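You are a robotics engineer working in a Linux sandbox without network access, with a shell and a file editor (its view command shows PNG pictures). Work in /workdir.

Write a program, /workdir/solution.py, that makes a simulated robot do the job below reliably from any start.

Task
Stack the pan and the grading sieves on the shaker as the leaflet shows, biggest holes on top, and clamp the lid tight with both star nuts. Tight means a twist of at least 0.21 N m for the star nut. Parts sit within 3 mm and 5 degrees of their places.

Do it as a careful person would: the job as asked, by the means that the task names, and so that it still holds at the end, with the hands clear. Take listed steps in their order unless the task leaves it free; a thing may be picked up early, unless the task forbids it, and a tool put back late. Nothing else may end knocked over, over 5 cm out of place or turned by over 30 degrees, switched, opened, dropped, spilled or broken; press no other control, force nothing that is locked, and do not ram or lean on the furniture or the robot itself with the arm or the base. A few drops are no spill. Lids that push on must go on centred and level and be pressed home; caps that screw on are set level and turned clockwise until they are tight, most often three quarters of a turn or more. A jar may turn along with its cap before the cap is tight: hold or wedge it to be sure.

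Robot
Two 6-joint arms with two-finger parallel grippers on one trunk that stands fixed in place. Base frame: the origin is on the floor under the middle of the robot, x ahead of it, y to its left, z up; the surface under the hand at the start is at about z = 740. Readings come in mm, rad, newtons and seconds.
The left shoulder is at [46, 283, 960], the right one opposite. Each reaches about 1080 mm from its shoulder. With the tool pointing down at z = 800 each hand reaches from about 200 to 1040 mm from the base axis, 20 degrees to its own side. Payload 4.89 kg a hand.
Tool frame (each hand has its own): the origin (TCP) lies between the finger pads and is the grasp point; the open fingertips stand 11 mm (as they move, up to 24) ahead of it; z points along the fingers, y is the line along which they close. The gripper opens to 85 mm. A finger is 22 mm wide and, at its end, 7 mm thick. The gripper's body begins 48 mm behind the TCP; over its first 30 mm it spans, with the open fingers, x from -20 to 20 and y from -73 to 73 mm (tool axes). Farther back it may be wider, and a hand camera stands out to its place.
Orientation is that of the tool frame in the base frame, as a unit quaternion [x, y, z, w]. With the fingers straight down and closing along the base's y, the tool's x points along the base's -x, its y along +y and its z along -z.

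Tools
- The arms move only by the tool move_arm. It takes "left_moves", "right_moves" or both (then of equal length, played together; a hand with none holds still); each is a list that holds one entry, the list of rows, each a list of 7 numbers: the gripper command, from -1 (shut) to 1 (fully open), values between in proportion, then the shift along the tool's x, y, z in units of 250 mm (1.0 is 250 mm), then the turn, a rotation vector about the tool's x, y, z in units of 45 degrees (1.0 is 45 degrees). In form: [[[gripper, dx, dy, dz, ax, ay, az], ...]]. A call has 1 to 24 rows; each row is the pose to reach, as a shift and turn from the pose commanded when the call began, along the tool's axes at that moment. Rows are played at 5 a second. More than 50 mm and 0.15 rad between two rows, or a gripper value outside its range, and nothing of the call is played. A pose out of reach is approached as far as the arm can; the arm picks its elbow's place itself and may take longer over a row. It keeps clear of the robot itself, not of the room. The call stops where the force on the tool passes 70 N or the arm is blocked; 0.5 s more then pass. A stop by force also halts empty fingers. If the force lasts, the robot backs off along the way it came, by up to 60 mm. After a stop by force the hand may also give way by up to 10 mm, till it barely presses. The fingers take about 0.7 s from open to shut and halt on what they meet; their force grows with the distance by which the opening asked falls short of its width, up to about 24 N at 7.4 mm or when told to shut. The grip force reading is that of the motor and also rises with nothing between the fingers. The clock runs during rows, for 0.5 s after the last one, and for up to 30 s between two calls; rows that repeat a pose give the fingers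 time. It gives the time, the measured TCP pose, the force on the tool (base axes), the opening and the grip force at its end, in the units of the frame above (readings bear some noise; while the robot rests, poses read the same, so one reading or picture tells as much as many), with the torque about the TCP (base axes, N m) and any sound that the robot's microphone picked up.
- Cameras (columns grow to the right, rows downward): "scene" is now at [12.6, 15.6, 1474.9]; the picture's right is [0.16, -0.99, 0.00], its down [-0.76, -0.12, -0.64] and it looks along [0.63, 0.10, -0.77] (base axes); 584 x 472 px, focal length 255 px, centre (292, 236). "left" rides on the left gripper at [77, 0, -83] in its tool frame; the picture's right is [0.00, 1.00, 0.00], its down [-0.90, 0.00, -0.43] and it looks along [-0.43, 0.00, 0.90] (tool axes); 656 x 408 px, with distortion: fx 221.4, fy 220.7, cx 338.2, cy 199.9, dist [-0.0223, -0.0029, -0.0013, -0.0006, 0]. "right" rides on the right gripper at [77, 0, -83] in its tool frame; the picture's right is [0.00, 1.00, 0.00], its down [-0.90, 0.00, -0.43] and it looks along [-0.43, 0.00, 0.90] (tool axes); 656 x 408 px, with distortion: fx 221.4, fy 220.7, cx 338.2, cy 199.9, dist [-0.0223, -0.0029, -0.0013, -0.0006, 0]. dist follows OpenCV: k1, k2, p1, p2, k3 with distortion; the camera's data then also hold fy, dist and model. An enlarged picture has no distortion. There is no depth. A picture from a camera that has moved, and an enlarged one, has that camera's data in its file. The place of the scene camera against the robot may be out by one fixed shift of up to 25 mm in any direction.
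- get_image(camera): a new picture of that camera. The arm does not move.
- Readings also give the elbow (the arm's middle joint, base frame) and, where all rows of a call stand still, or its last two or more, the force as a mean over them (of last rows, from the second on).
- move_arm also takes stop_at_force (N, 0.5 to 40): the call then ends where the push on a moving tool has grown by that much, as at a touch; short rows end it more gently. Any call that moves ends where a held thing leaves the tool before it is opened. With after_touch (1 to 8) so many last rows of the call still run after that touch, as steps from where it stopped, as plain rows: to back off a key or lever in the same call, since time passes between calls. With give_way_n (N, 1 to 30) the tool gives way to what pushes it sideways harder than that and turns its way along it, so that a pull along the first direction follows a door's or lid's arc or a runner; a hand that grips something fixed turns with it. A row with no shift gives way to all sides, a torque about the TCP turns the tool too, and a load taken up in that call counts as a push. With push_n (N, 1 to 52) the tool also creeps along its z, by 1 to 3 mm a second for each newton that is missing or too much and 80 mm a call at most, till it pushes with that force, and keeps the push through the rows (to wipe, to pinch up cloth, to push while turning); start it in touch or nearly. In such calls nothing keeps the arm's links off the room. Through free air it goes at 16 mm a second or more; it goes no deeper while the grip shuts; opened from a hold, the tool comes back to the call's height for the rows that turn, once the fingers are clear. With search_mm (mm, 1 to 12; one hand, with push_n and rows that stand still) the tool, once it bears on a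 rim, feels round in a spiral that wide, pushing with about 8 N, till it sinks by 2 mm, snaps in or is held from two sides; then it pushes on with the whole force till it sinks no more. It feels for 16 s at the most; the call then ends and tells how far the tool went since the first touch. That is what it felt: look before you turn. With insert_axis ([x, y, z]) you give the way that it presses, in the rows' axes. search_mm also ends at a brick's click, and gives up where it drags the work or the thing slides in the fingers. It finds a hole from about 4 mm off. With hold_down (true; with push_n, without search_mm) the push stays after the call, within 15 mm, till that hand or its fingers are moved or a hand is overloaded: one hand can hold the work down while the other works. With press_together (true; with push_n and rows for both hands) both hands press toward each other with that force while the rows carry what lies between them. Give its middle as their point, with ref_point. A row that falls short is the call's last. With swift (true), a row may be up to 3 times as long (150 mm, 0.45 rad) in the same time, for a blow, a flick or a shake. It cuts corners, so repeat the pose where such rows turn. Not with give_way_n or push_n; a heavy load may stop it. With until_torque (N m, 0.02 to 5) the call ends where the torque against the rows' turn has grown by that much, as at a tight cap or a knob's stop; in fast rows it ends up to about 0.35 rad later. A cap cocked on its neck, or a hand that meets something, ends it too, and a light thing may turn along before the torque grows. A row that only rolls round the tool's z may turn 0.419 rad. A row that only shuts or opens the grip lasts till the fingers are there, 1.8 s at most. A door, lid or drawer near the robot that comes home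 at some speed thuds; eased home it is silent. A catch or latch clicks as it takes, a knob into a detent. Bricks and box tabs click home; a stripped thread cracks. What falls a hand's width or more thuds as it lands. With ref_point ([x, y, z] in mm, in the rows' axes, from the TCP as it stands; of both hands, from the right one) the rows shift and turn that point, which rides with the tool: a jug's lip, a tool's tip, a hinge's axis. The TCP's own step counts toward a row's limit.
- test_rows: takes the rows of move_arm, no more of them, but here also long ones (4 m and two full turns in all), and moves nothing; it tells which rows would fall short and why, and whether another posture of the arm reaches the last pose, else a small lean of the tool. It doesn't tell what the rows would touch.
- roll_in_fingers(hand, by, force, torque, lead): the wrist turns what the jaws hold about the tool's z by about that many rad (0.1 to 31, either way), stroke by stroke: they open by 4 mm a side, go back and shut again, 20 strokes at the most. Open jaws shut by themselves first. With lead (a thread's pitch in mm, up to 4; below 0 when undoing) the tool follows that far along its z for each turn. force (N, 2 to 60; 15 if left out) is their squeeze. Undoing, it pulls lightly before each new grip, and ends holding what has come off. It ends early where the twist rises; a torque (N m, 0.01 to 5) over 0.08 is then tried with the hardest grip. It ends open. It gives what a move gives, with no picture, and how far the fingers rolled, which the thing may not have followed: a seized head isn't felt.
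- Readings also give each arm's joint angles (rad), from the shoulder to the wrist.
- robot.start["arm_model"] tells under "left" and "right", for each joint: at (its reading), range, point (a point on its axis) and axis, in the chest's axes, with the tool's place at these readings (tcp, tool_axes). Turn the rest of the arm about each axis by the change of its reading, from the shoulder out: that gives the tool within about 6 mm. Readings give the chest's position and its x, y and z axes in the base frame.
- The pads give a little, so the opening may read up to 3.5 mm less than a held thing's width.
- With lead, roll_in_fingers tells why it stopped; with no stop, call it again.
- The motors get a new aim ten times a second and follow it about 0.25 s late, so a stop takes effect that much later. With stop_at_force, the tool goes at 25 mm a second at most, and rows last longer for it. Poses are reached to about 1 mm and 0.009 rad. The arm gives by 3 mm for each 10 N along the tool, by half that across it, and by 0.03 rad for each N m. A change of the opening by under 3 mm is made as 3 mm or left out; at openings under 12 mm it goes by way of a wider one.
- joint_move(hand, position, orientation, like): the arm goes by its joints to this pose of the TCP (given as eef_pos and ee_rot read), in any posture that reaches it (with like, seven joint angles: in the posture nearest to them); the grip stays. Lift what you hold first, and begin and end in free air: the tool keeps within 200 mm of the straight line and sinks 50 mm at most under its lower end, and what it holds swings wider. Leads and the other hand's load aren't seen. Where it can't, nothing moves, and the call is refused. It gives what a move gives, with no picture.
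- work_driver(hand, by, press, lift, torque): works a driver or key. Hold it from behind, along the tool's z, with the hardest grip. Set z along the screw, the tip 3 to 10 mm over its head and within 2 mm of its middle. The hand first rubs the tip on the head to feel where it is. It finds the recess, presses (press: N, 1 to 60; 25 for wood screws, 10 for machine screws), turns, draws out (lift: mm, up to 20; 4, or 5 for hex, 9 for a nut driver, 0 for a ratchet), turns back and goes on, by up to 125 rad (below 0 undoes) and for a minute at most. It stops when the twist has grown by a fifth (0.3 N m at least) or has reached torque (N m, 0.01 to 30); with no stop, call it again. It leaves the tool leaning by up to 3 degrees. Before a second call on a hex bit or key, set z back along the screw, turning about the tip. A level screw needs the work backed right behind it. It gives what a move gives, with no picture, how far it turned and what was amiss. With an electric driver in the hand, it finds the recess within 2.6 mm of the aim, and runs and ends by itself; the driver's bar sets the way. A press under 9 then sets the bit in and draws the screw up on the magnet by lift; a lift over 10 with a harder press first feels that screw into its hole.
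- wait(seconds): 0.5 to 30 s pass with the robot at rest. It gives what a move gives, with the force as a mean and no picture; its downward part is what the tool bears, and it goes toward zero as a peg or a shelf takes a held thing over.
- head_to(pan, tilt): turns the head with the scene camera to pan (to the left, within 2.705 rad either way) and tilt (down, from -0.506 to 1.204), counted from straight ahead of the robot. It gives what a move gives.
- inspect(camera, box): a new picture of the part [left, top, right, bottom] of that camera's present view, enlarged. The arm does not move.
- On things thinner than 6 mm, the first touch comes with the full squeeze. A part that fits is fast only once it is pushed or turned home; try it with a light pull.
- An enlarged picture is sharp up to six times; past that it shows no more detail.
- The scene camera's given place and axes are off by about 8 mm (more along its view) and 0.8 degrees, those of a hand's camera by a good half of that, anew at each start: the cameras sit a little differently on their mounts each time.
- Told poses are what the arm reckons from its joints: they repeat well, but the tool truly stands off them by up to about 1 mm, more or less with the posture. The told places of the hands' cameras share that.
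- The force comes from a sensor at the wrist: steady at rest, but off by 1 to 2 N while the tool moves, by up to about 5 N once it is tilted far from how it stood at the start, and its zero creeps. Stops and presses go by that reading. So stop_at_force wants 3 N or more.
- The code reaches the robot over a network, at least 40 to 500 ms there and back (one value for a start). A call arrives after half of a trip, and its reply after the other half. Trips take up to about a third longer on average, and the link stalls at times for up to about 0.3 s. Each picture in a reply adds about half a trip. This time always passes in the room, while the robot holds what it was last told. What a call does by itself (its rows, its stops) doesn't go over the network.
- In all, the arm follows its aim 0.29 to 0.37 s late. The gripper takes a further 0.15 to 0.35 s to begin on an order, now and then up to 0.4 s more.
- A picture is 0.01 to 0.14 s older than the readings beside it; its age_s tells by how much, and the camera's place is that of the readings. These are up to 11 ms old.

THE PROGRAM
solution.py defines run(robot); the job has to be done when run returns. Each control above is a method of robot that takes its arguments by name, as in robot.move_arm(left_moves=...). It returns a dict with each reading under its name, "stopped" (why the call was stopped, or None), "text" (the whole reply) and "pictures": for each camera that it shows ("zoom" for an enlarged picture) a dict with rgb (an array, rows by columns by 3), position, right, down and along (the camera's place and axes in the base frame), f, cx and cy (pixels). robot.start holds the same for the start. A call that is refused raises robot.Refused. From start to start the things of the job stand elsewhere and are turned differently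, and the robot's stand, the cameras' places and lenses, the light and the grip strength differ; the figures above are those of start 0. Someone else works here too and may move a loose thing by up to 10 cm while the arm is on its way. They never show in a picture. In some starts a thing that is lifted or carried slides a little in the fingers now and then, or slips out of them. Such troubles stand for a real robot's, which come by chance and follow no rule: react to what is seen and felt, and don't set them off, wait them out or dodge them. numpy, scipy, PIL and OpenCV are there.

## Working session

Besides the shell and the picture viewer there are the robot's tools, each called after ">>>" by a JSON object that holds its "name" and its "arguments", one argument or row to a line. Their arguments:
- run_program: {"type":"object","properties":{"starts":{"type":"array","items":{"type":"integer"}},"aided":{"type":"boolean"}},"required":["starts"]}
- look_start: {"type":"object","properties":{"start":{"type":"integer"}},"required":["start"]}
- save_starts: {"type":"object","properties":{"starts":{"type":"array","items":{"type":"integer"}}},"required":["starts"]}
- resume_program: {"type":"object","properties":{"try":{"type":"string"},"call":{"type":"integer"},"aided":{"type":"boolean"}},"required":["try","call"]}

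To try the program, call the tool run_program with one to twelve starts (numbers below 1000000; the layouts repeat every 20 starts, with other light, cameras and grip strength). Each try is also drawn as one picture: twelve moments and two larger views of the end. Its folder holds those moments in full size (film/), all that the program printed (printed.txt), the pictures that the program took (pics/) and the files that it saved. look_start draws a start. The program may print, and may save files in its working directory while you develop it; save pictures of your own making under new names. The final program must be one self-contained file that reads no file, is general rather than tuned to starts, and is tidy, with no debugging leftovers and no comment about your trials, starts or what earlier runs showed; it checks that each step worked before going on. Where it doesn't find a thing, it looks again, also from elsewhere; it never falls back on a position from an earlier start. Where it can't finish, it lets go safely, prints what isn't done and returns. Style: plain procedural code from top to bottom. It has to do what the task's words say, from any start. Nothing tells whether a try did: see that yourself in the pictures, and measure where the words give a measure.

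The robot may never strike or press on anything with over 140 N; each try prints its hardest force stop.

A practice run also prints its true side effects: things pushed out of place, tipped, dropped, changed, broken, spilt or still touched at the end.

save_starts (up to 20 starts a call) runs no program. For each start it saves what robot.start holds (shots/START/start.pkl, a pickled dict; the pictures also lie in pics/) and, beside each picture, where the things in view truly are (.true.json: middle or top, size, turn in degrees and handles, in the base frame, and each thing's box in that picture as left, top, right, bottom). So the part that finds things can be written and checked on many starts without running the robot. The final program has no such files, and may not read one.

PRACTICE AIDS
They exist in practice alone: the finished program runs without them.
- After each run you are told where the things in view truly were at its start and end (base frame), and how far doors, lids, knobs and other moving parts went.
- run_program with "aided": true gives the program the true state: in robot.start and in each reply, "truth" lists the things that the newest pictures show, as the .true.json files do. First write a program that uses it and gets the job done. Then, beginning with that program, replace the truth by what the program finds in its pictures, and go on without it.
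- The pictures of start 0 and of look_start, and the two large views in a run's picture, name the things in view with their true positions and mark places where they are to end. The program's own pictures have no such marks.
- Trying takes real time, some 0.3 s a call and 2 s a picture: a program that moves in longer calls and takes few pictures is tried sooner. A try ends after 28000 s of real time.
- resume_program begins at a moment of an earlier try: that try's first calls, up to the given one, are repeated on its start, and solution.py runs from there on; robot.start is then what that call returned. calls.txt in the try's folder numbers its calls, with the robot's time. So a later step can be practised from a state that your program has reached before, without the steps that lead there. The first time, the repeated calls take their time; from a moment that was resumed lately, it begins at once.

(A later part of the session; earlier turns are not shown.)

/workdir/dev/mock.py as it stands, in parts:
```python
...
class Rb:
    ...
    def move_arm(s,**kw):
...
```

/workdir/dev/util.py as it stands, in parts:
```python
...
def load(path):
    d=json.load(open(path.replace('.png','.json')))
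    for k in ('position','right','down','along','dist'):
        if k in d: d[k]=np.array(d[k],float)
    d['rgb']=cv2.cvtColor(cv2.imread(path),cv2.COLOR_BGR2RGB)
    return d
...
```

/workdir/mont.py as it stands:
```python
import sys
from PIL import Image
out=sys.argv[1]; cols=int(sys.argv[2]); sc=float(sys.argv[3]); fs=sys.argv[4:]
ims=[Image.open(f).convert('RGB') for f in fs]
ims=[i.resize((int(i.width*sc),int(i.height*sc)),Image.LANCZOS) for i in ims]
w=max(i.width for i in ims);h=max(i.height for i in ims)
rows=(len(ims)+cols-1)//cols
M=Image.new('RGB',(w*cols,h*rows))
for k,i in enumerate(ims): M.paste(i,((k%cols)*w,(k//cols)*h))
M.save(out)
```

```bash
cd /workdir && sed -n 1040,1560p solution.py
```

```text
def effort(job, arm, tools):
    """Cost of getting to grasps, the more so where they have failed before."""
    stations = station_of(arm, tools)
    way = rows_between(station_of(arm, raised(tool_of(job, arm), -70)), stations)
    failed = sum(rows_between(station_of(arm, miss), stations) < 1.2 for miss in job["misses"])
    return 1.2 * way + 12 * job[arm]["parked"] + 150 * failed


def righting_grasp(job, name):
    """A toppled nut is taken across its star, with the hand leaned toward its top as far as there is room.

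    Where no finger fits beside the star, it is taken by its two ends.
    """
    frame = job["things"][name]
    foot, choices = footing(name, frame), [(np.inf, None, None)]
    turned = spun(foot, np.arctan2(frame[1, 2], frame[0, 2]) + np.arange(24) * 15 * DEG) @ DOWN
    for lean in np.array([1, -1, 0.8, -0.8, 0.5, -0.5, 0.25, -0.25, 0]) * LEAN_LIMIT:
        tools = leaned(raised(turned, max(star_height(tilt_of(frame)), 10 + 7 * np.sin(abs(lean)))), lean)
        in_hand = DOWN @ relative(tools, frame)
        for arm in ARMS:
            cost = lifting_strain(job, arm, tools, name, foot[2, 3]) + effort(job, arm, tools) + 150 * tilt_of(in_hand)
            endwise = np.abs(in_hand[:, 1, 2])
            cost += np.select([endwise < 0.2, endwise > 0.98], [0, 20], np.inf)
            choices.append((cost.min(), arm, tools[cost.argmin()]))
    return min(choices, key=lambda choice: choice[0])


def tipping_grasp(job, arm, name):
    """At the end of its reach a leaning hand pinches a sieve's near wall, which tips the sieve up."""
    frame = job["things"][name]
    pads = spun(frame, np.arange(24) * 15 * DEG) @ pose((0, SIEVE["grip"][1], 24), (-LEAN_LIMIT, 0, 0))
    tools = leaned(np.concatenate([pads, spun(pads, np.pi)]) @ DOWN, 0)
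    cost = lifting_strain(job, arm, tools, name, frame[2, 3]) + effort(job, arm, tools) + 500
    return cost.min(), arm, tools[cost.argmin()]


def best_grasp(job, name):
    """Cost, arm and tool pose of the best way to take a thing: upright and fit for its seat if that can be."""
    part, frame = PARTS[name], job["things"][name]
    if toppled(name, frame):
        return righting_grasp(job, name)
    turned = spun(frame, np.linspace(0, 2 * np.pi, part["spins"], endpoint=False))
    choices = [(np.inf, None, None)] + [tipping_grasp(job, arm, name) for arm in ARMS if part is SIEVE]
    for lean in np.array([0, 8, -8, 15, -15, 23, -23, 32, -32, 42, -42]) * DEG:
        for flip in (0, np.pi) if part is SIEVE else (0,):
            grip = leaned(spun(raised(pose(part["grip"]), 9 * np.sin(abs(lean)) - PAD_DEPTH), flip) @ DOWN, lean)
            tools = turned @ grip
            for arm in ARMS:
                cost = lifting_strain(job, arm, tools, name, frame[2, 3])
                if np.isfinite(cost).any():
                    seating = best_seat(job, arm, name, np.linalg.inv(grip), station_of(arm, tools))[1]
                    cost += np.minimum(seating, REGRASP_COST)
                    cost += effort(job, arm, tools) + (40 + 60 * abs(lean)) * (lean != 0)
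                    choices.append((cost.min(), arm, tools[cost.argmin()]))
        if min(choice[0] for choice in choices) < 90:
            break
    return min(choices, key=lambda choice: choice[0])


def holds(job, arm):
    low, high = PARTS[job[arm]["held"]["name"]]["widths"]
    return low < job["now"][arm + "_width"] < high and "left the tool" not in (job["now"]["stopped"] or "")


def let_go(job, arm, rise=50):
    """Open the fingers, note where the part was left and draw the hand off it."""
    held, tool = job[arm]["held"], tool_of(job, arm)
    part = PARTS[held["name"]]
    job["things"][held["name"]], job[arm]["held"] = tool @ held["pose"], None
    set_fingers(job, arm, part["opening"] - 4)
    draw_up(job, arm, rise)


def draw_up(job, arm, rise):
    """Raise the tool; at the end of its reach it leans toward the shoulder as it goes."""
    tool = raised(tool_of(job, arm), rise)
    straight(job, arm, within_reach(arm, tool))


def within_reach(arm, tool):
    """The tool pose, leaned toward the arm's shoulder as far as it takes to reach it."""
    axis = unit(np.cross(tool[:3, 3] - shoulder_of(arm), (0, 0, 1)))
    tools = pose(tool[:3, 3], np.outer(np.arange(30) * DEG, axis)) @ pose(-tool[:3, 3]) @ tool
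    return tools[(posture(arm, tools)["spare"] > 3).argmax()]


def pick(job, name):
    """Take a thing up, looking again until it lies where the hand is; gives the arm that holds it."""
    if name not in job["things"]:
        search(job, name)
    for _ in range(12):
        last = footing(name, job["things"][name])[:3, 3]
        job["fetching at"] = last[0]
        _, arm, grasp = best_grasp(job, name)
        if arm is None:
            search(job, name, last)
        elif not (travel(job, arm, raised(grasp, 70), PARTS[name]["opening"]) and locate(job, arm, name, last, 135)):
            job["misses"].append(grasp)
            search(job, name, last)
        else:
            _, best_arm, grasp = best_grasp(job, name)
            if best_arm == arm:
                off = station_of(arm, raised(grasp, 70)) - station_of(arm, tool_of(job, arm))
                if length(off[:3]) < 30 and length(off[3:]) < 35 * DEG:
                    if take(job, arm, name, grasp):
                        return arm
                    job["misses"].append(grasp)
    raise RuntimeError(f"no hand can take the {name} where it lies")


def flat_on_pads(in_hand):
    """A sieve's pose in the hand once its wall has come to lie flat between the pads."""
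    return pose((0, 0, PAD_DEPTH), (-np.arcsin(in_hand[1, 2]), 0, 0)) @ pose((0, 0, -PAD_DEPTH)) @ in_hand


def take(job, arm, name, grasp):
    """Go down gently around a thing, shut the fingers and lift it; tells whether it came along."""
    if not (straight(job, arm, raised(grasp, 38 if name == "lid" else 30))
            and straight(job, arm, grasp, step=5, stop_at_force=5)):
        if length(relative(tool_of(job, arm), grasp)[:3, 3]) > 4:
            straight(job, arm, raised(grasp, 70))
            return False
    set_fingers(job, arm, 0)
    in_hand = relative(grasp, job["things"].pop(name))
    job[arm]["held"] = {"name": name, "pose": flat_on_pads(in_hand) if PARTS[name] is SIEVE else in_hand}
    if not holds(job, arm):
        let_go(job, arm, 70)
        return False
    straight(job, arm, raised(grasp, 70), step=20)
    return True


def check_hold(job, arm):
    """Measure how the part sits in the fingers now; tells whether it is still there."""
    held = job[arm]["held"]
    if not holds(job, arm):
        return False
    view = close_up(job, arm, held["name"], tool_of(job, arm) @ held["pose"])
    fits = []
    for scale in (1, 2.5):
        spread = np.multiply(PARTS[held["name"]]["slides"], scale)
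        fits.append(fit_thing(view, held["name"], view["tool"] @ held["pose"], spread, view["tool"] @ pose((0, 0, 15))))
        if fits[-1][1] > 0.65:
            break
    frame, quality = max(fits, key=lambda fit: fit[1])
    if quality > 0.4:
        held["pose"] = relative(view["tool"], frame)
    return quality > 0.4


def tool_for(job, arm, frame):
    """The tool pose that brings the held part to a pose."""
    return frame @ np.linalg.inv(job[arm]["held"]["pose"])


def height_over(job, arm, frame):
    return (tool_of(job, arm) @ job[arm]["held"]["pose"])[2, 3] - frame[2, 3]


def rest_pose(held):
    """How a held part is stood on the table, and the tool pose from which it can be taken on from there.

    A toppled nut is turned toward upright by quarter turns, as far as the hand can lean.
    """
    askew = tilt_of(DOWN @ held["pose"])
    if held["name"] not in NUTS or askew <= LEAN_LIMIT:
        return pose(), np.linalg.inv(held["pose"])
    quarters = np.ceil((askew - LEAN_LIMIT - 12 * DEG) / (np.pi / 2))
    rests = resting(pose(), max(quarters * np.pi / 2, askew - LEAN_LIMIT), np.arange(360) * DEG)
    tools = rests @ np.linalg.inv(held["pose"])
    best = (tilt_of(tools @ DOWN) + 3 * np.abs(tools[:, 2, 1])).argmin()
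    again = leaned(raised(DOWN, STAR_RADIUS), LEAN_LIMIT) if quarters == 1 else tools[best]
    return rests[best], again


def free_spots(job, arm, name):
    """Free spots among the parts' first places, beginning with those from which a hand gets the part to its seat."""
    first, table = job["first places"], job[arm]["shaker"][2, 3] - DECK_HEIGHT
    spots = first[:, None] + np.linspace(0, 0.5, 4)[:, None, None, None] * (first - first[:, None])
    spots = np.unique(spots.reshape(-1, 3).round() * (1, 1, 0), axis=0) + (0, 0, table)
    room = block_gaps(job, spots, floor=table + 5) - max(block[0] + block[2] for block in PARTS[name]["blocks"])
    far = np.max([length((spots - shoulder_of(side))[:, :2]) for side in ARMS], 0)
    merit = (np.minimum(room, 70) - 0.5 * np.maximum(far - 780, 0) - 0.03 * length(spots - tool_of(job, arm)[:3, 3])
             - 0.2 * np.maximum(spots[:, 0] - job["shaker"][0, 3] + 120, 0))
    free = [pose(spots[index]) for index in np.argsort(-merit) if room[index] > 15][:70]
    handy = (foot for foot in free
             if best_grasp(dict(job, things={**job["things"], name: foot}), name)[0] < REGRASP_COST / 2)
    return chain(handy, free)


def set_aside(job, arm):
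    """Put the held part down on a free spot of the table."""
    held = job[arm]["held"]
    name, (rest, again) = held["name"], rest_pose(held)
    for foot in free_spots(job, arm, name):
        feet = spun(foot, np.arange(24) * 15 * DEG)
        tools = tool_for(job, arm, feet @ rest)
        cost = np.maximum(*(lifting_strain(job, arm, poses, name, foot[2, 3]) for poses in (tools, feet @ again)))
        cost += rows_between(station_of(arm, tool_of(job, arm)), station_of(arm, tools))
        frame = feet[cost.argmin()] @ rest
        if np.isfinite(cost.min()) and travel(job, arm, tool_for(job, arm, raised(frame, 70))):
            if not toppled(name, DOWN @ held["pose"]):
                check_hold(job, arm)
            if straight(job, arm, tool_for(job, arm, raised(frame, 15))):
                straight(job, arm, tool_for(job, arm, raised(frame, -2)), step=3, stop_at_force=4)
            if holds(job, arm):
                let_go(job, arm, 70)
            return
        if not holds(job, arm):
            return
    raise RuntimeError(f"there is no free spot for the {name}")


def aim_at_post(job, arm, seat):
    """A nut's seat, moved to where the camera now sees the post's tip."""
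    tip = raised(seat, NUT_LEAD_IN)
    found, quality = fit_thing(close_up(job, arm, "post", tip, 16), "post", tip, (0.8, 0.8, 0, 0, 0, 0))
    return raised(found, -NUT_LEAD_IN) if quality > 0.6 and length((found - tip)[:3, 3]) < 2.5 else seat


def lower_in(job, arm, name, seat):
    """Lower the held part into its seat; tells whether it went home.

    Pressing on a part that catches would rock the stack, so it is lifted and tried a little to one side.
    """
    over = way_in(job, name, seat)[1]
    if not (straight(job, arm, tool_for(job, arm, over), step=30) and check_hold(job, arm)):
        return False
    for tries, (x, y) in enumerate(AIMS):
        aim = pose((x, y, 0)) @ seat
        ready = raised(aim, PARTS[name]["engages"] + 4)
        if not straight(job, arm, tool_for(job, arm, ready), step=5, stop_at_force=5):
            break
        straight(job, arm, tool_for(job, arm, raised(aim, -1)), step=1.2, stop_at_force=3)
        check_hold(job, arm)
        if not holds(job, arm):
            return False
        if height_over(job, arm, seat) < 1.8 + 0.12 * tries:
            return True
        straight(job, arm, raised(tool_of(job, arm), -height_over(job, arm, ready)), step=5)
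    straight(job, arm, raised(tool_of(job, arm), -height_over(job, arm, over)), step=10)
    return False


def put_down(job, arm):
    """Set the held part aside, or find where it fell if it has slipped out."""
    name = job[arm]["held"]["name"]
    if holds(job, arm):
        set_aside(job, arm)
    if job[arm]["held"]:
        let_go(job, arm, 60)
        below = table_under(job, job["things"][name][:3, 3])
        job["things"][name] = pose(below)
        if not locate(job, arm, name, below, 400):
            search(job, name, below)


def bring_in(job, name):
    """Fetch a part and lower it in; gives the arm and the seat in which it holds the part, or None for that."""
    arm = pick(job, name)
    seat, cost = best_seat(job, arm, name, job[arm]["held"]["pose"], station_of(arm, tool_of(job, arm)))
    if (np.isfinite(cost) and holds(job, arm)
            and travel(job, arm, tool_for(job, arm, way_in(job, name, seat)[0])) and check_hold(job, arm)):
        if name in NUTS:
            seat = aim_at_post(job, arm, seat)
        if lower_in(job, arm, name, seat):
            return arm, seat
    put_down(job, arm)
    return arm, None


# ---------------------------------------------------------------- the stack

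def free_nuts(job):
    """A nut that the finished stack would shut in is moved to a free spot beforehand."""
    for name in NUTS:
        if name in job["things"]:
            job["fetching at"] = job["things"][name][0, 3]
            later = dict(job, things={name: job["things"][name], "lid": seats_of(job, "left", "lid")[0]})
            if best_grasp(later, name)[0] > best_grasp(job, name)[0] + 100:
                put_down(job, pick(job, name))


def sits_right(job, arm, name):
    """Look at the stack's top part from where the hand is and, if it seems wrong, from elsewhere."""
    seat, fits = seats_of(job, arm, name)[0], []
    for yaw in (None, 0, -100):
        if yaw is not None:
            go_to_see(job, arm, raised(seat, 30)[:3, 3], 260, 10, ARMS[arm] * yaw)
        elif length(relative(seat, tool_of(job, arm))[:2, 3]) > 70:
            continue
        last = job["things"][name]
        view = close_up(job, arm, name, last, 20)
        for guess, spread in ((seat, (1, 1, 1.5, 0.012, 0.012, 0.02)), (last, (1.5, 1.5, 2.5, 0.04, 0.04, 0.04)),
                              (last, (7, 7, 7, 0.15, 0.15, 0.1))):
            fits.append(fit_thing(view, name, guess, spread))
            if fits[-1][1] > 0.7:
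                break
        job["things"][name], quality = max(fits, key=lambda fit: fit[1])
        off = relative(seat, job["things"][name])
        if quality > 0.45 and length(off[:2, 3]) < 2.7 and abs(off[2, 3]) < 2.7 and tilt_of(off) < 2 * DEG:
            return True
        fits = [(frame, quality - 0.15) for frame, quality in fits]
    return False


def stack_up(job):
    """Put on part after part. Whatever does not sit right is taken off again, down to a part that does."""
    done = job["done"]
    for _ in range(4 * len(STACK)):
        name = STACK[len(done)]
        arm, seat = bring_in(job, name)
        if seat is not None:
            let_go(job, arm, 45)
        for _ in range(2 * len(STACK)):
            if on_stack(job, job["things"][name]):
                done.append(name)
            if not done or sits_right(job, arm, done[-1]):
                break
            name = done.pop()
            arm = pick(job, name)
            put_down(job, arm)
        if len(done) == len(STACK):
            return
    raise RuntimeError(f"the {STACK[len(done)]} does not go into its place")


# ---------------------------------------------------------------- the star nuts

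STROKE = 300 * DEG


def roll_rows(angle, width, lead=0.0, rest=0):
    """Rows that roll the tool about its z, clockwise from above, advancing by lead for each turn."""
    angles = np.linspace(0, angle, int(abs(angle) / ROW_ROLL) + 2)[1:]
    rows = np.zeros((len(angles), 7))
    rows[:, 0], rows[:, 3], rows[:, 6] = width / 42.5 - 1, angles / (2 * np.pi) * lead / 250, angles / (45 * DEG)
    return np.vstack([rows] + rest * [rows[-1]])


def roll_of(job, arm):
    return posture(arm, tool_of(job, arm))["roll"]


def nut_grip(job, arm, name):
    """The upright tool pose around a nut on its post, with the wrist rolled as it is now."""
    return spun(pose(job["things"][name][:3, 3] + NUT["grip"]), yaw_of(tool_of(job, arm) @ DOWN)) @ DOWN


def regrip(job, arm, name):
    """Open, wind the wrist back and shut on the nut again; gives the torque read with open fingers."""
    back = roll_rows(-STROKE / 2 - roll_of(job, arm), NUT["opening"], rest=1)
    send_rows(job, arm, np.vstack([roll_rows(0, NUT["opening"]), back]))
    off = (nut_grip(job, arm, name) - tool_of(job, arm))[:3, 3]
    if length(off * (1, 1, 0.5)) > 1.2:
        straight(job, arm, nut_grip(job, arm, name))
    zero = job["now"][arm + "_ft_torque"][2]
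    set_fingers(job, arm, 0)
    if not NUT["widths"][0] < job["now"][arm + "_width"] < NUT["widths"][1]:
        raise RuntimeError(f"the {name} is not on its post")
    return zero


def turn_nut(job, arm, name, angle, **options):
    """Turn the gripped nut down its thread; tells whether it went all the way."""
    before = roll_of(job, arm)
    whole = send_rows(job, arm, roll_rows(angle, 0, THREAD_PITCH, rest=2), **options)
    job["things"][name] = raised(job["things"][name], (before - roll_of(job, arm)) / (2 * np.pi) * THREAD_PITCH)
    return whole


def start_thread(job, arm, name):
    """Turn the nut under a light push until a light pull no longer lifts it."""
    seat, pull = job["things"][name], np.outer((0.5, 1, 1), (0, 0, -4))
    for _ in range(4):
        job["things"][name] = seat
        regrip(job, arm, name)
        turn_nut(job, arm, name, STROKE, push_n=3)
        before = tool_of(job, arm)
        send(job, arm, pose(pull), 0)
        rise = (tool_of(job, arm) - before)[2, 3]
        send(job, arm, pose(-pull), 0)
        if rise < 2:
            return
    raise RuntimeError(f"the {name}'s thread does not take")


def run_down(job, arm, name, lowest):
    """Spin the nut down until it is snug or its underside is at the height lowest."""
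    for _ in range(12):
        angle = (job["things"][name][2, 3] - lowest) / THREAD_PITCH * 2 * np.pi
        if angle < 0.5:
            return
        regrip(job, arm, name)
        if not turn_nut(job, arm, name, min(angle, STROKE), until_torque=SNUG):
            return


def tighten(job, arm, name):
    """Turn the nut on step by step, reading the twist at rest; gives the highest twist that it held.

    The fingers ride over the lobes of a tight nut, so that the twist rises and falls.
    """
    place, twists = job["things"][name], []
    for _ in range(6):
        zero = regrip(job, arm, name)
        for _ in range(30):
            step = 0.8 if len(twists) > 2 and max(twists[-3:]) < 0.6 * SNUG else 0.2
            if roll_of(job, arm) + step > STROKE / 2:
                break
            turn_nut(job, arm, name, step)
            twists.append(job["now"][arm + "_ft_torque"][2] - zero)
            if twists[-1] >= TIGHTEN_TO or sum(twist > TIGHT + 0.03 for twist in twists) > 11:
                job["things"][name] = place
                return max(twists)
    return max(twists)


def leave_nut(job, arm, name):
    """Take the hand off a nut and look how far over the lid's bar it stands; gives that gap."""
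    set_fingers(job, arm, NUT["opening"])
    draw_up(job, arm, 45)
    guess = job["things"][name]
    frame, quality = fit_thing(close_up(job, arm, name, guess), name, guess, (0.6, 0.6, 4, 0.01, 0.01, 0.3))
    if quality > 0.5:
        job["things"][name] = raised(guess, (frame - guess)[2, 3])
    return job["things"][name][2, 3] - bar_height(job, arm)


def go_to_nut(job, arm, name):
    """Put the open fingers around a nut on its post, with the wrist wound back."""
    grip = nut_grip(job, arm, name)
    grip = spun(grip, -STROKE / 2 - posture(arm, grip)["roll"])
    if not (travel(job, arm, within_reach(arm, raised(grip, 45)), NUT["opening"])
            and straight(job, arm, within_reach(arm, raised(grip, 22)))
            and straight(job, arm, grip, step=5, stop_at_force=8)):
        raise RuntimeError(f"the hand cannot get to the {name} on its post")


def bar_height(job, arm):
    return job[arm]["shaker"][2, 3] + STACK_STEP * STACK.index("lid") + BAR_TOP


def put_on_post(job, name):
    """Stand a nut on a free post, with the open fingers left around it; gives the arm."""
    for _ in range(14):
        arm, seat = bring_in(job, name)
        if seat is not None:
            job["things"][name], job[arm]["held"] = seat, None
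            set_fingers(job, arm, NUT["opening"])
            straight(job, arm, nut_grip(job, arm, name))
            return arm
    raise RuntimeError(f"the {name} does not go onto its post")


def clamp(job):
    """Screw both nuts down. The first stops just short of the lid, as one nut alone would tip it."""
    arms = {}
    for name in NUTS:
        arm = arms[name] = put_on_post(job, name)
        start_thread(job, arm, name)
        job["done"].append(name)
        if name == NUTS[0]:
            run_down(job, arm, name, bar_height(job, arm) + 1.0)
        else:
            run_down(job, arm, name, bar_height(job, arm) - 1.0)
            tighten(job, arm, name)
        leave_nut(job, arm, name)
    for name in NUTS:
        go_to_nut(job, arms[name], name)
        twist = tighten(job, arms[name], name)
        if leave_nut(job, arms[name], name) > 4:
            raise RuntimeError(f"the {name} sticks above the lid")
        job["twists"][name] = twist


# ---------------------------------------------------------------- the job

def new_job(robot):
    scene = robot.start["pictures"]["scene"]
    job = {"robot": robot, "now": robot.start, "scene": make_view(scene, told_camera(scene)),
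           "scene shift": np.zeros(3), "things": {}, "fetching at": 0, "misses": [],
           "done": [], "twists": {}}
    for arm in ARMS:
        picture = robot.start["pictures"][arm]
        job[arm] = {"lens": make_view(picture, None), "mount": relative(tool_of(job, arm), told_camera(picture)),
                    "bias": np.zeros(3), "correction": pose(), "width": 85.0, "held": None, "parked": False}
    return job


def stand_clear(job):
    """Put down what is still held, open the fingers and take both hands away."""
    for arm in ARMS:
        if job[arm]["held"]:
            set_aside(job, arm)
        if job[arm]["width"] < 1:
            set_fingers(job, arm, NUT["opening"])
            draw_up(job, arm, 45)
        park(job, arm)


def run(robot):
    job = new_job(robot)
    try:
        survey(job)
        free_nuts(job)
        stack_up(job)
        clamp(job)
    except (RuntimeError, robot.Refused) as trouble:
        print("Stopped:", trouble)
    try:
        if "shaker" in job:
            stand_clear(job)
    except (RuntimeError, robot.Refused) as trouble:
        print("The hands are not clear:", trouble)
    for name in PARTS:
        twist = job["twists"].get(name, 0)
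        if name not in job["done"]:
            print(f"Not done: the {name} is not in its place.")
        elif name in NUTS:
            print(f"The {name} holds {twist:.2f} N m." if twist >= TIGHT else f"Not done: the {name} is not tight.")
```

```bash
cd /workdir && P=runs/034_start82/pics; python mont.py /tmp/m82.png 4 0.6 $P/104_zoom.png $P/111_zoom.png $P/114_zoom.png $P/117_zoom.png $P/121_zoom.png $P/124_zoom.png $P/131_zoom.png $P/133_zoom.png $P/137_zoom.png $P/140_zoom.png $P/143_zoom.png $P/150_zoom.png $P/152_zoom.png $P/156_zoom.png $P/159_zoom.png $P/162_zoom.png $P/169_zoom.png $P/171_zoom.png $P/175_zoom.png $P/178_zoom.png; ls runs/034_start82; ls runs/034_start82/pics | wc -l; wc -l runs/034_start82/calls.txt
```

```text
calls.txt
film
film.png
pics
printed.txt
solution.py
306
509 runs/034_start82/calls.txt
```

View /tmp/m82.png

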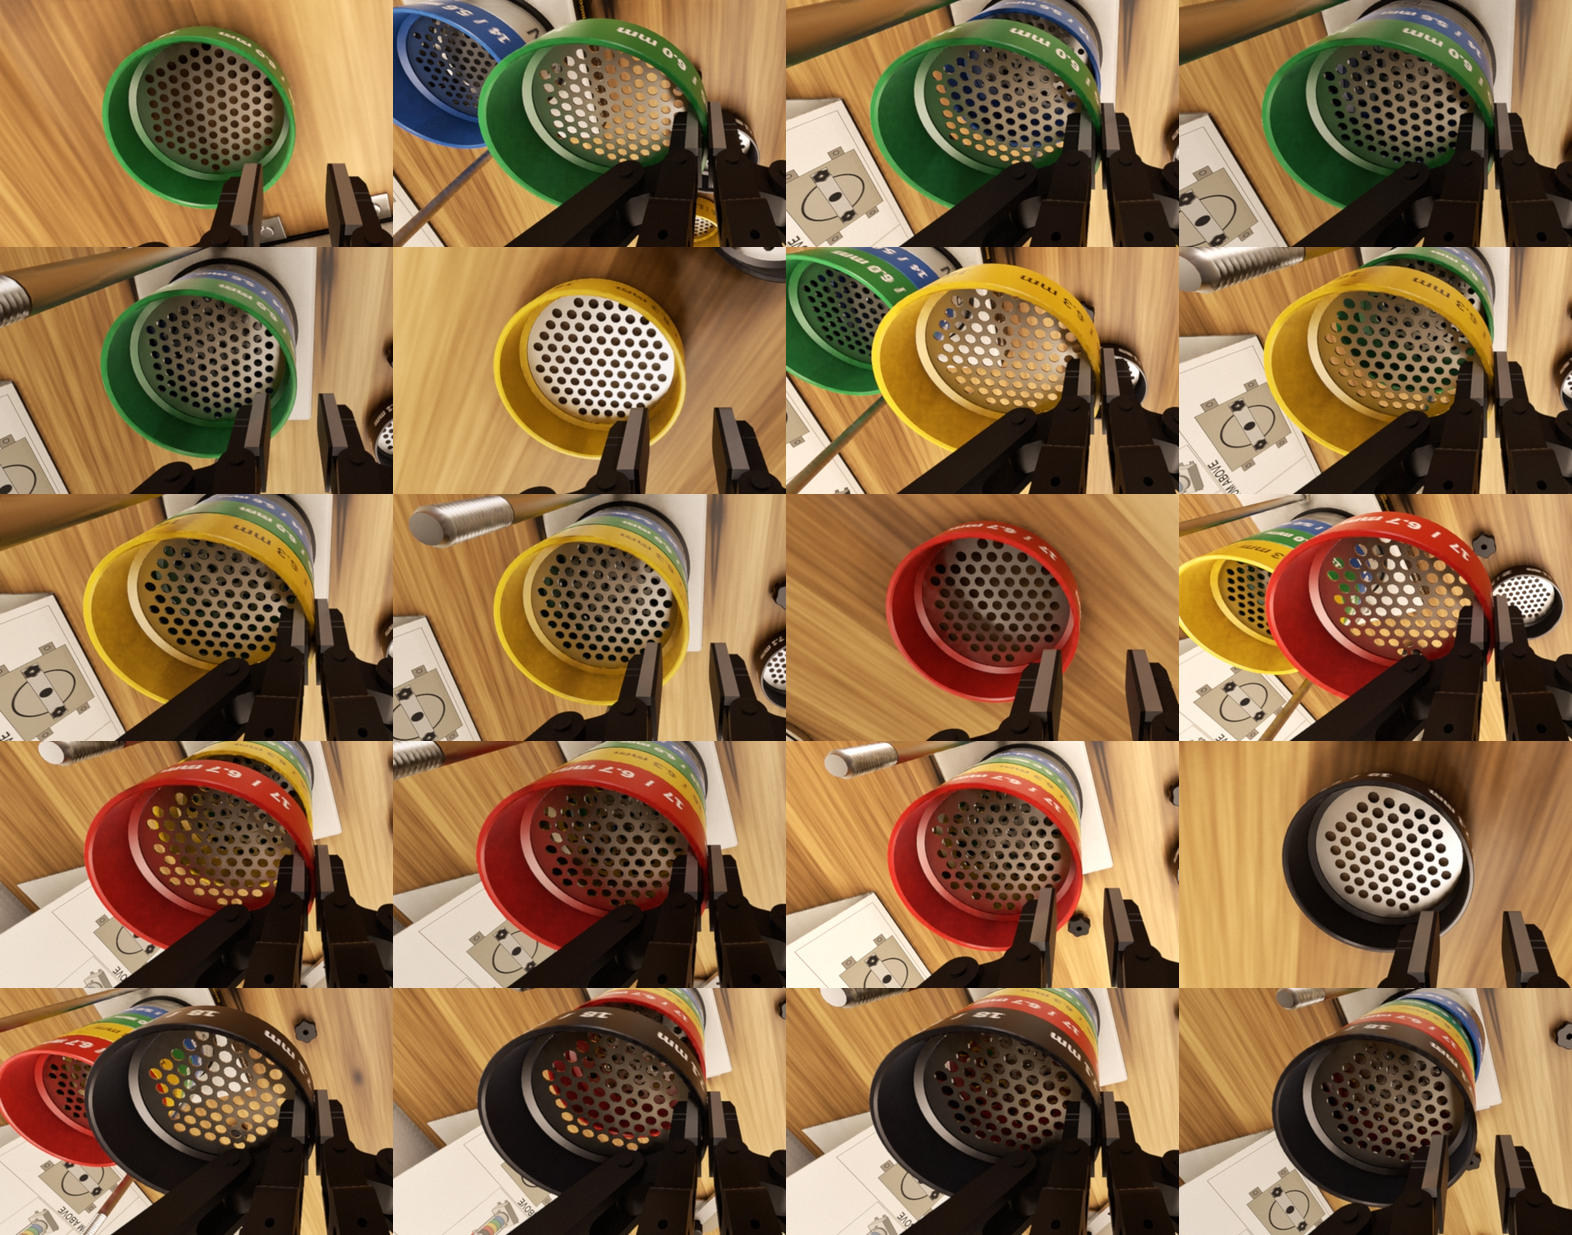

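View /workdir/runs/034_start82/film.png

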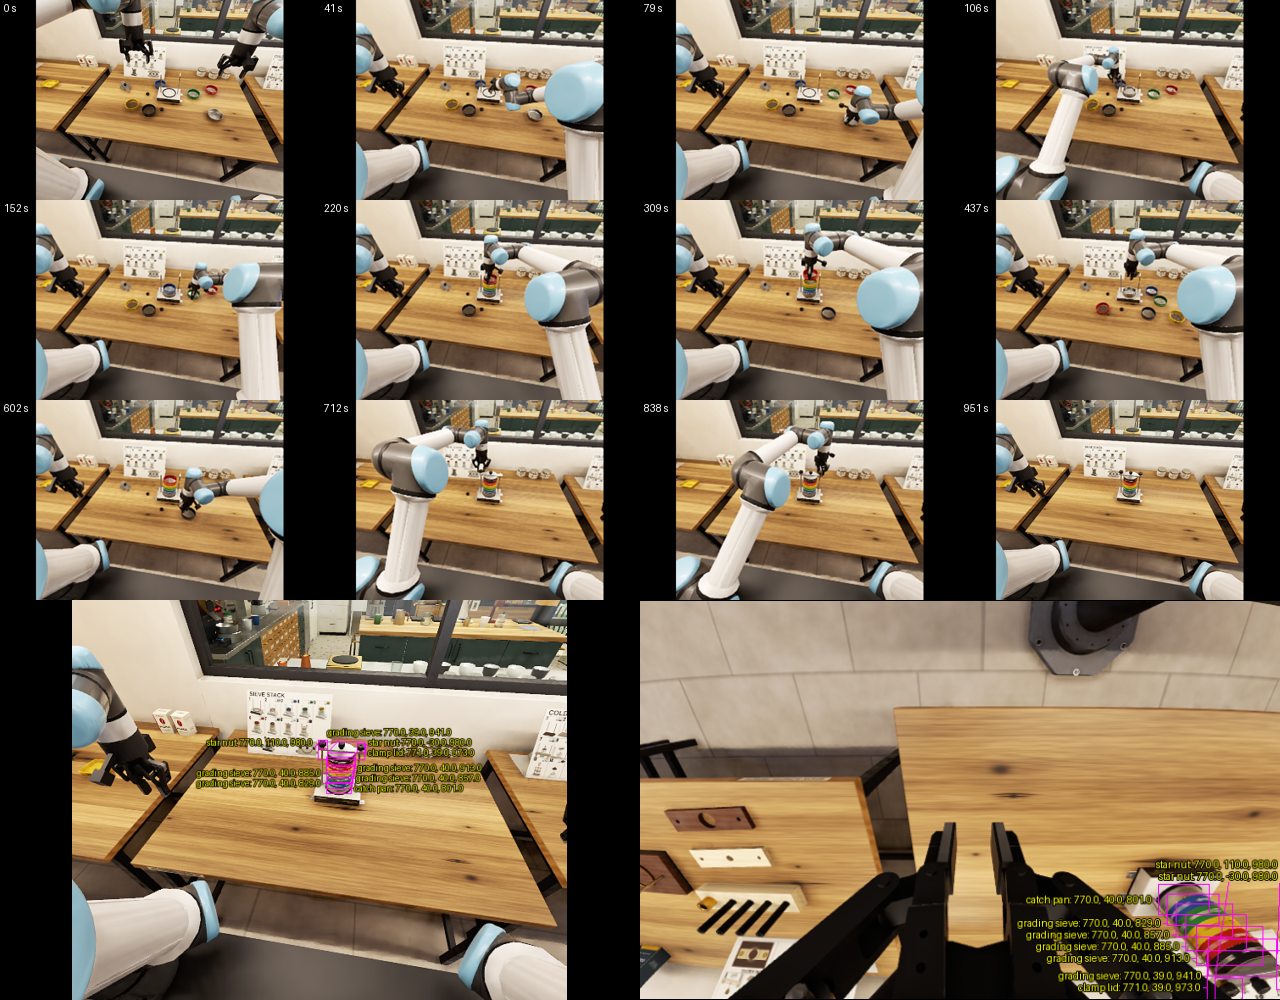

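```bash
cd /workdir && P=runs/034_start82/pics; python mont.py /tmp/m82b.png 2 1.15 $P/175_zoom.png $P/178_zoom.png $P/181_zoom.png $P/184_zoom.png; for n in 152 156 159 171 175 178; do python - <<E
import json
d=json.load(open("$P/${n}_zoom.json")); print($n, d.get("position"), d.get("along"))
E
done; cmp solution.py /tmp/solution_034.py && cmp solution.py runs/034_start82/solution.py && echo same
```

```text
152 [699.5, -22.1, 1043.9] [0.1108, 0.4219, -0.8999]
156 [700.5, -21.4, 1015.2] [0.1066, 0.4228, -0.8999]
159 [700.2, -21.5, 1060.0] [0.1069, 0.4224, -0.9001]
171 [700.6, -20.1, 1070.8] [0.1056, 0.4116, -0.9052]
175 [700.3, -20.9, 1042.5] [0.1071, 0.4209, -0.9008]
178 [700.8, -21.2, 1086.8] [0.1073, 0.4212, -0.9005]
same
```

View /tmp/m82b.png

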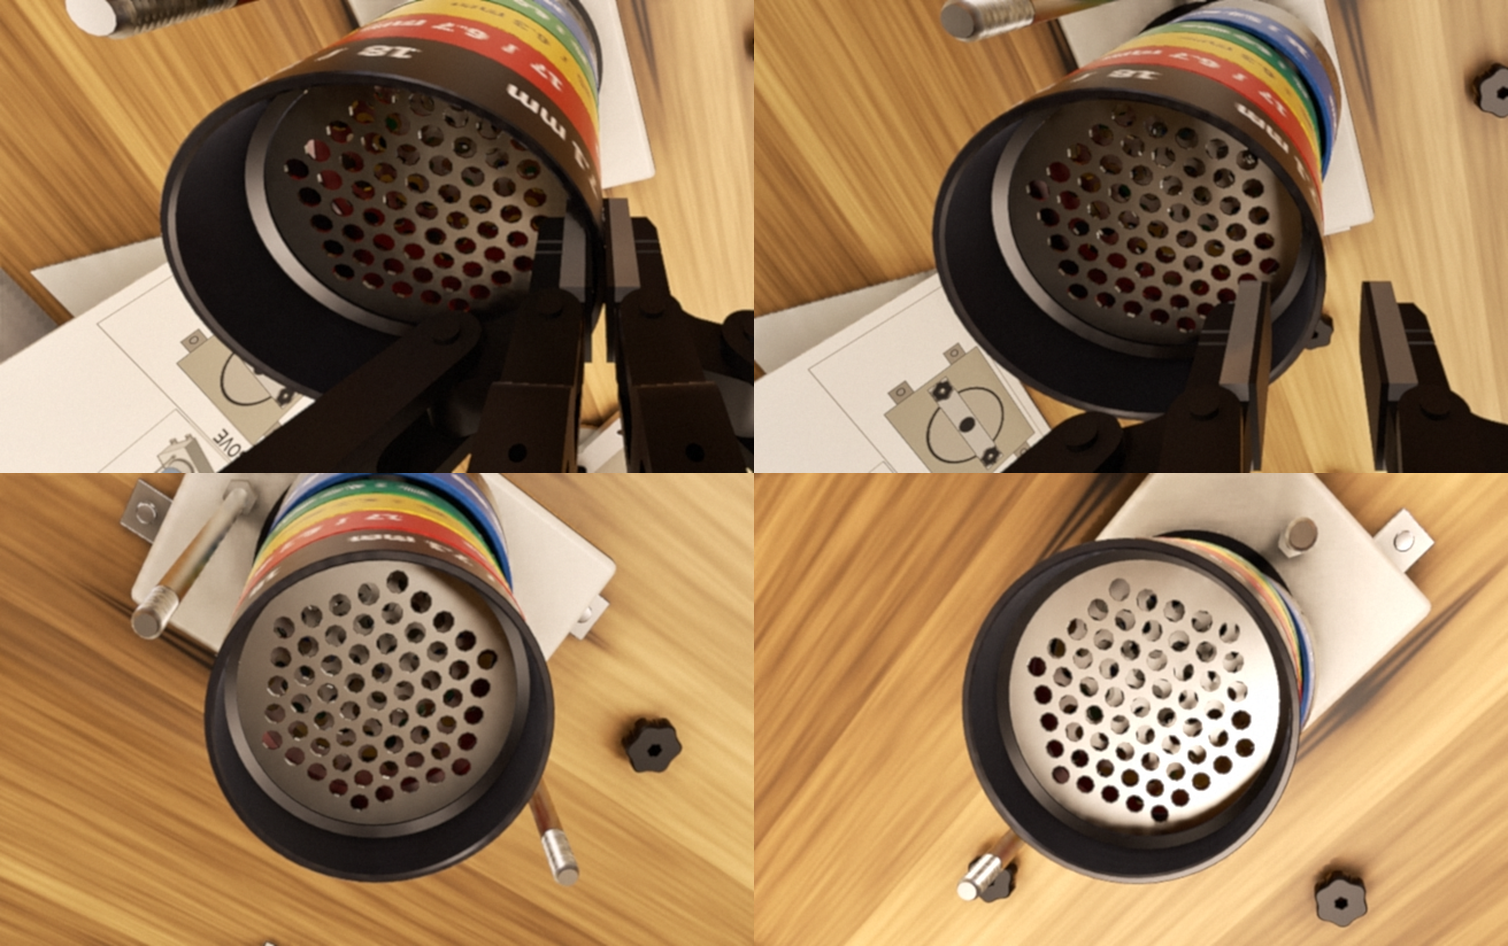

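```bash
cd /workdir && cp solution.py /workdir/dev/solution_034.py && head -5 runs/034_start82/calls.txt && cat > solution.py <<'E'
import numpy as np

def show(tag, r):
    print(tag, "t", r.get("time_s"), "pos", r["right_eef_pos"], "F", r["right_ft_force"], "T", r["right_ft_torque"],
          "w", r["right_width"], "stopped", r.get("stopped"))
    for line in r.get("text", "").splitlines():
        if "sound" in line.lower() or "heard" in line.lower():
            print("   ", line)

def run(robot):
    show("start", robot.start)
    robot.inspect(camera="right", box=[60, 0, 460, 330])
    g = 22 / 42.5 - 1
    show("open", robot.move_arm(right_moves=[[[g, 0, 0, 0, 0, 0, 0]] * 3]))
    robot.inspect(camera="right", box=[60, 0, 460, 330])
    show("up", robot.move_arm(right_moves=[[[g, 0, 0, -45 / 250, 0, 0, 0]] * 3]))
    robot.inspect(camera="right", box=[60, 0, 460, 330])
E
```

```text
1 2.9 s move_arm
2 5.5 s move_arm
3 5.5 s inspect
4 5.6 s inspect
5 9.0 s move_arm
```

>>> {"name": "resume_program", "arguments": {
  "try": "034_start82",
  "call": 128
}}

```text
start 82: the program ran to its end; ended at 227 s after 5 calls; force stops 0; side effects: none; picture: runs/035_start82/film.png
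truly, at the start (base frame, mm): catch pan middle [606.0, -312.0, 757.0], turned -173.0 degrees; grading sieve middle [902.0, 135.0, 757.0], turned -131.0 degrees; grading sieve middle [816.0, -169.0, 757.0], turned 73.0 degrees; grading sieve middle [614.0, 317.0, 757.0], turned -155.0 degrees; grading sieve middle [897.0, -331.0, 757.0], turned 74.0 degrees; grading sieve middle [580.0, 174.0, 757.0], turned 174.0 degrees; clamp lid middle [839.0, 456.0, 760.0], turned -140.0 degrees; star nut middle [764.0, 225.0, 750.0], turned 123.0 degrees; star nut middle [609.0, 81.0, 750.0], turned 85.0 degrees
truly, at the end (base frame, mm): catch pan middle [769.0, 40.0, 801.0], turned -123.0 degrees; grading sieve middle [769.0, 40.0, 829.0], turned -71.0 degrees; grading sieve middle [770.0, 39.0, 857.0], turned 88.0 degrees; grading sieve middle [770.0, 40.0, 885.0], turned 174.0 degrees; grading sieve middle [770.0, 40.0, 913.0], turned 103.0 degrees; grading sieve middle [580.0, 174.0, 757.0], turned 174.0 degrees; clamp lid middle [839.0, 456.0, 760.0], turned -140.0 degrees; star nut middle [764.0, 225.0, 750.0], turned 123.0 degrees; star nut middle [609.0, 81.0, 750.0], turned 85.0 degrees
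start t 223.1 pos [721.6, 53.8, 932.3] F [-0.2, -0.1, 0.8] T [0.06, -0.05, 0.02] w 3.8 stopped None
open t 225.0 pos [721.7, 53.8, 932.3] F [0.1, -0.1, 0.7] T [0.02, 0.0, 0.03] w 22.1 stopped None
up t 226.4 pos [721.4, 53.8, 977.1] F [-0.3, -0.2, -0.8] T [0.01, -0.03, 0.01] w 22.1 stopped None
```

```bash
cd /workdir && cp solution.py dev/probe_release.py && cp /tmp/solution_034.py solution.py && cmp solution.py runs/034_start82/solution.py && echo restored; ls runs | tail -2; ls runs/035*/pics; cat runs/035*/printed.txt
```

```text
restored
034_start94
035_start82
157_zoom.json
157_zoom.png
158_zoom.json
158_zoom.png
160_zoom.json
160_zoom.png
162_zoom.json
162_zoom.png
start t 223.1 pos [721.6, 53.8, 932.3] F [-0.2, -0.1, 0.8] T [0.06, -0.05, 0.02] w 3.8 stopped None
open t 225.0 pos [721.7, 53.8, 932.3] F [0.1, -0.1, 0.7] T [0.02, 0.0, 0.03] w 22.1 stopped None
up t 226.4 pos [721.4, 53.8, 977.1] F [-0.3, -0.2, -0.8] T [0.01, -0.03, 0.01] w 22.1 stopped None
```

```bash
cd /workdir && cp dev/probe_release.py solution.py
```

```text
(no output)
```

>>> {"name": "resume_program", "arguments": {
  "try": "034_start82",
  "call": 145
}}

```text
start 82: the program ran to its end; ended at 252 s after 5 calls; force stops 0; side effects: none; picture: runs/036_start82/film.png
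truly, at the start (base frame, mm): catch pan middle [606.0, -312.0, 757.0], turned -173.0 degrees; grading sieve middle [902.0, 135.0, 757.0], turned -131.0 degrees; grading sieve middle [816.0, -169.0, 757.0], turned 73.0 degrees; grading sieve middle [614.0, 317.0, 757.0], turned -155.0 degrees; grading sieve middle [897.0, -331.0, 757.0], turned 74.0 degrees; grading sieve middle [580.0, 174.0, 757.0], turned 174.0 degrees; clamp lid middle [839.0, 456.0, 760.0], turned -140.0 degrees; star nut middle [764.0, 225.0, 750.0], turned 123.0 degrees; star nut middle [609.0, 81.0, 750.0], turned 85.0 degrees
truly, at the end (base frame, mm): catch pan middle [769.0, 40.0, 801.0], turned -123.0 degrees; grading sieve middle [769.0, 40.0, 829.0], turned -71.0 degrees; grading sieve middle [770.0, 39.0, 857.0], turned 88.0 degrees; grading sieve middle [770.0, 40.0, 885.0], turned 174.0 degrees; grading sieve middle [770.0, 40.0, 913.0], turned 103.0 degrees; grading sieve middle [770.0, 40.0, 941.0], turned 143.0 degrees; clamp lid middle [839.0, 456.0, 760.0], turned -140.0 degrees; star nut middle [764.0, 225.0, 750.0], turned 123.0 degrees; star nut middle [609.0, 81.0, 750.0], turned 85.0 degrees
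start t 248.9 pos [721.6, 54.1, 959.3] F [0.1, -0.3, 0.4] T [0.0, 0.02, 0.0] w 3.8 stopped None
open t 250.8 pos [721.6, 54.1, 959.3] F [0.2, -0.2, 0.2] T [0.03, 0.01, 0.01] w 22.1 stopped None
up t 252.3 pos [721.5, 53.7, 1003.8] F [-0.3, -0.3, -0.6] T [0.02, -0.03, -0.01] w 22.1 stopped None
```

```bash
cd /workdir && cp /tmp/solution_034.py solution.py && cmp solution.py runs/034_start82/solution.py && echo restored; ls runs | tail -2; python mont.py /tmp/m36.png 2 1.0 runs/036*/pics/*.png
```

```text
restored
035_start82
036_start82
```

View /tmp/m36.png

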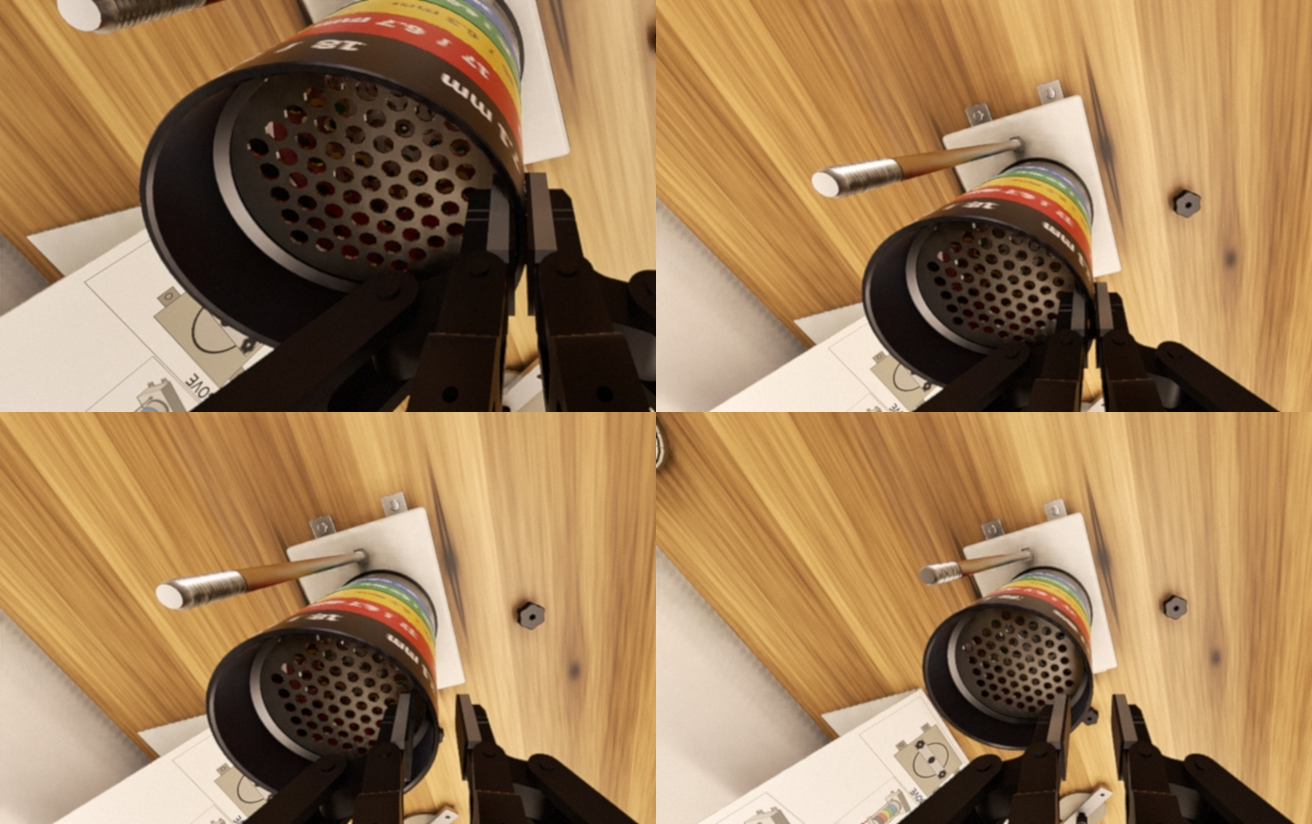

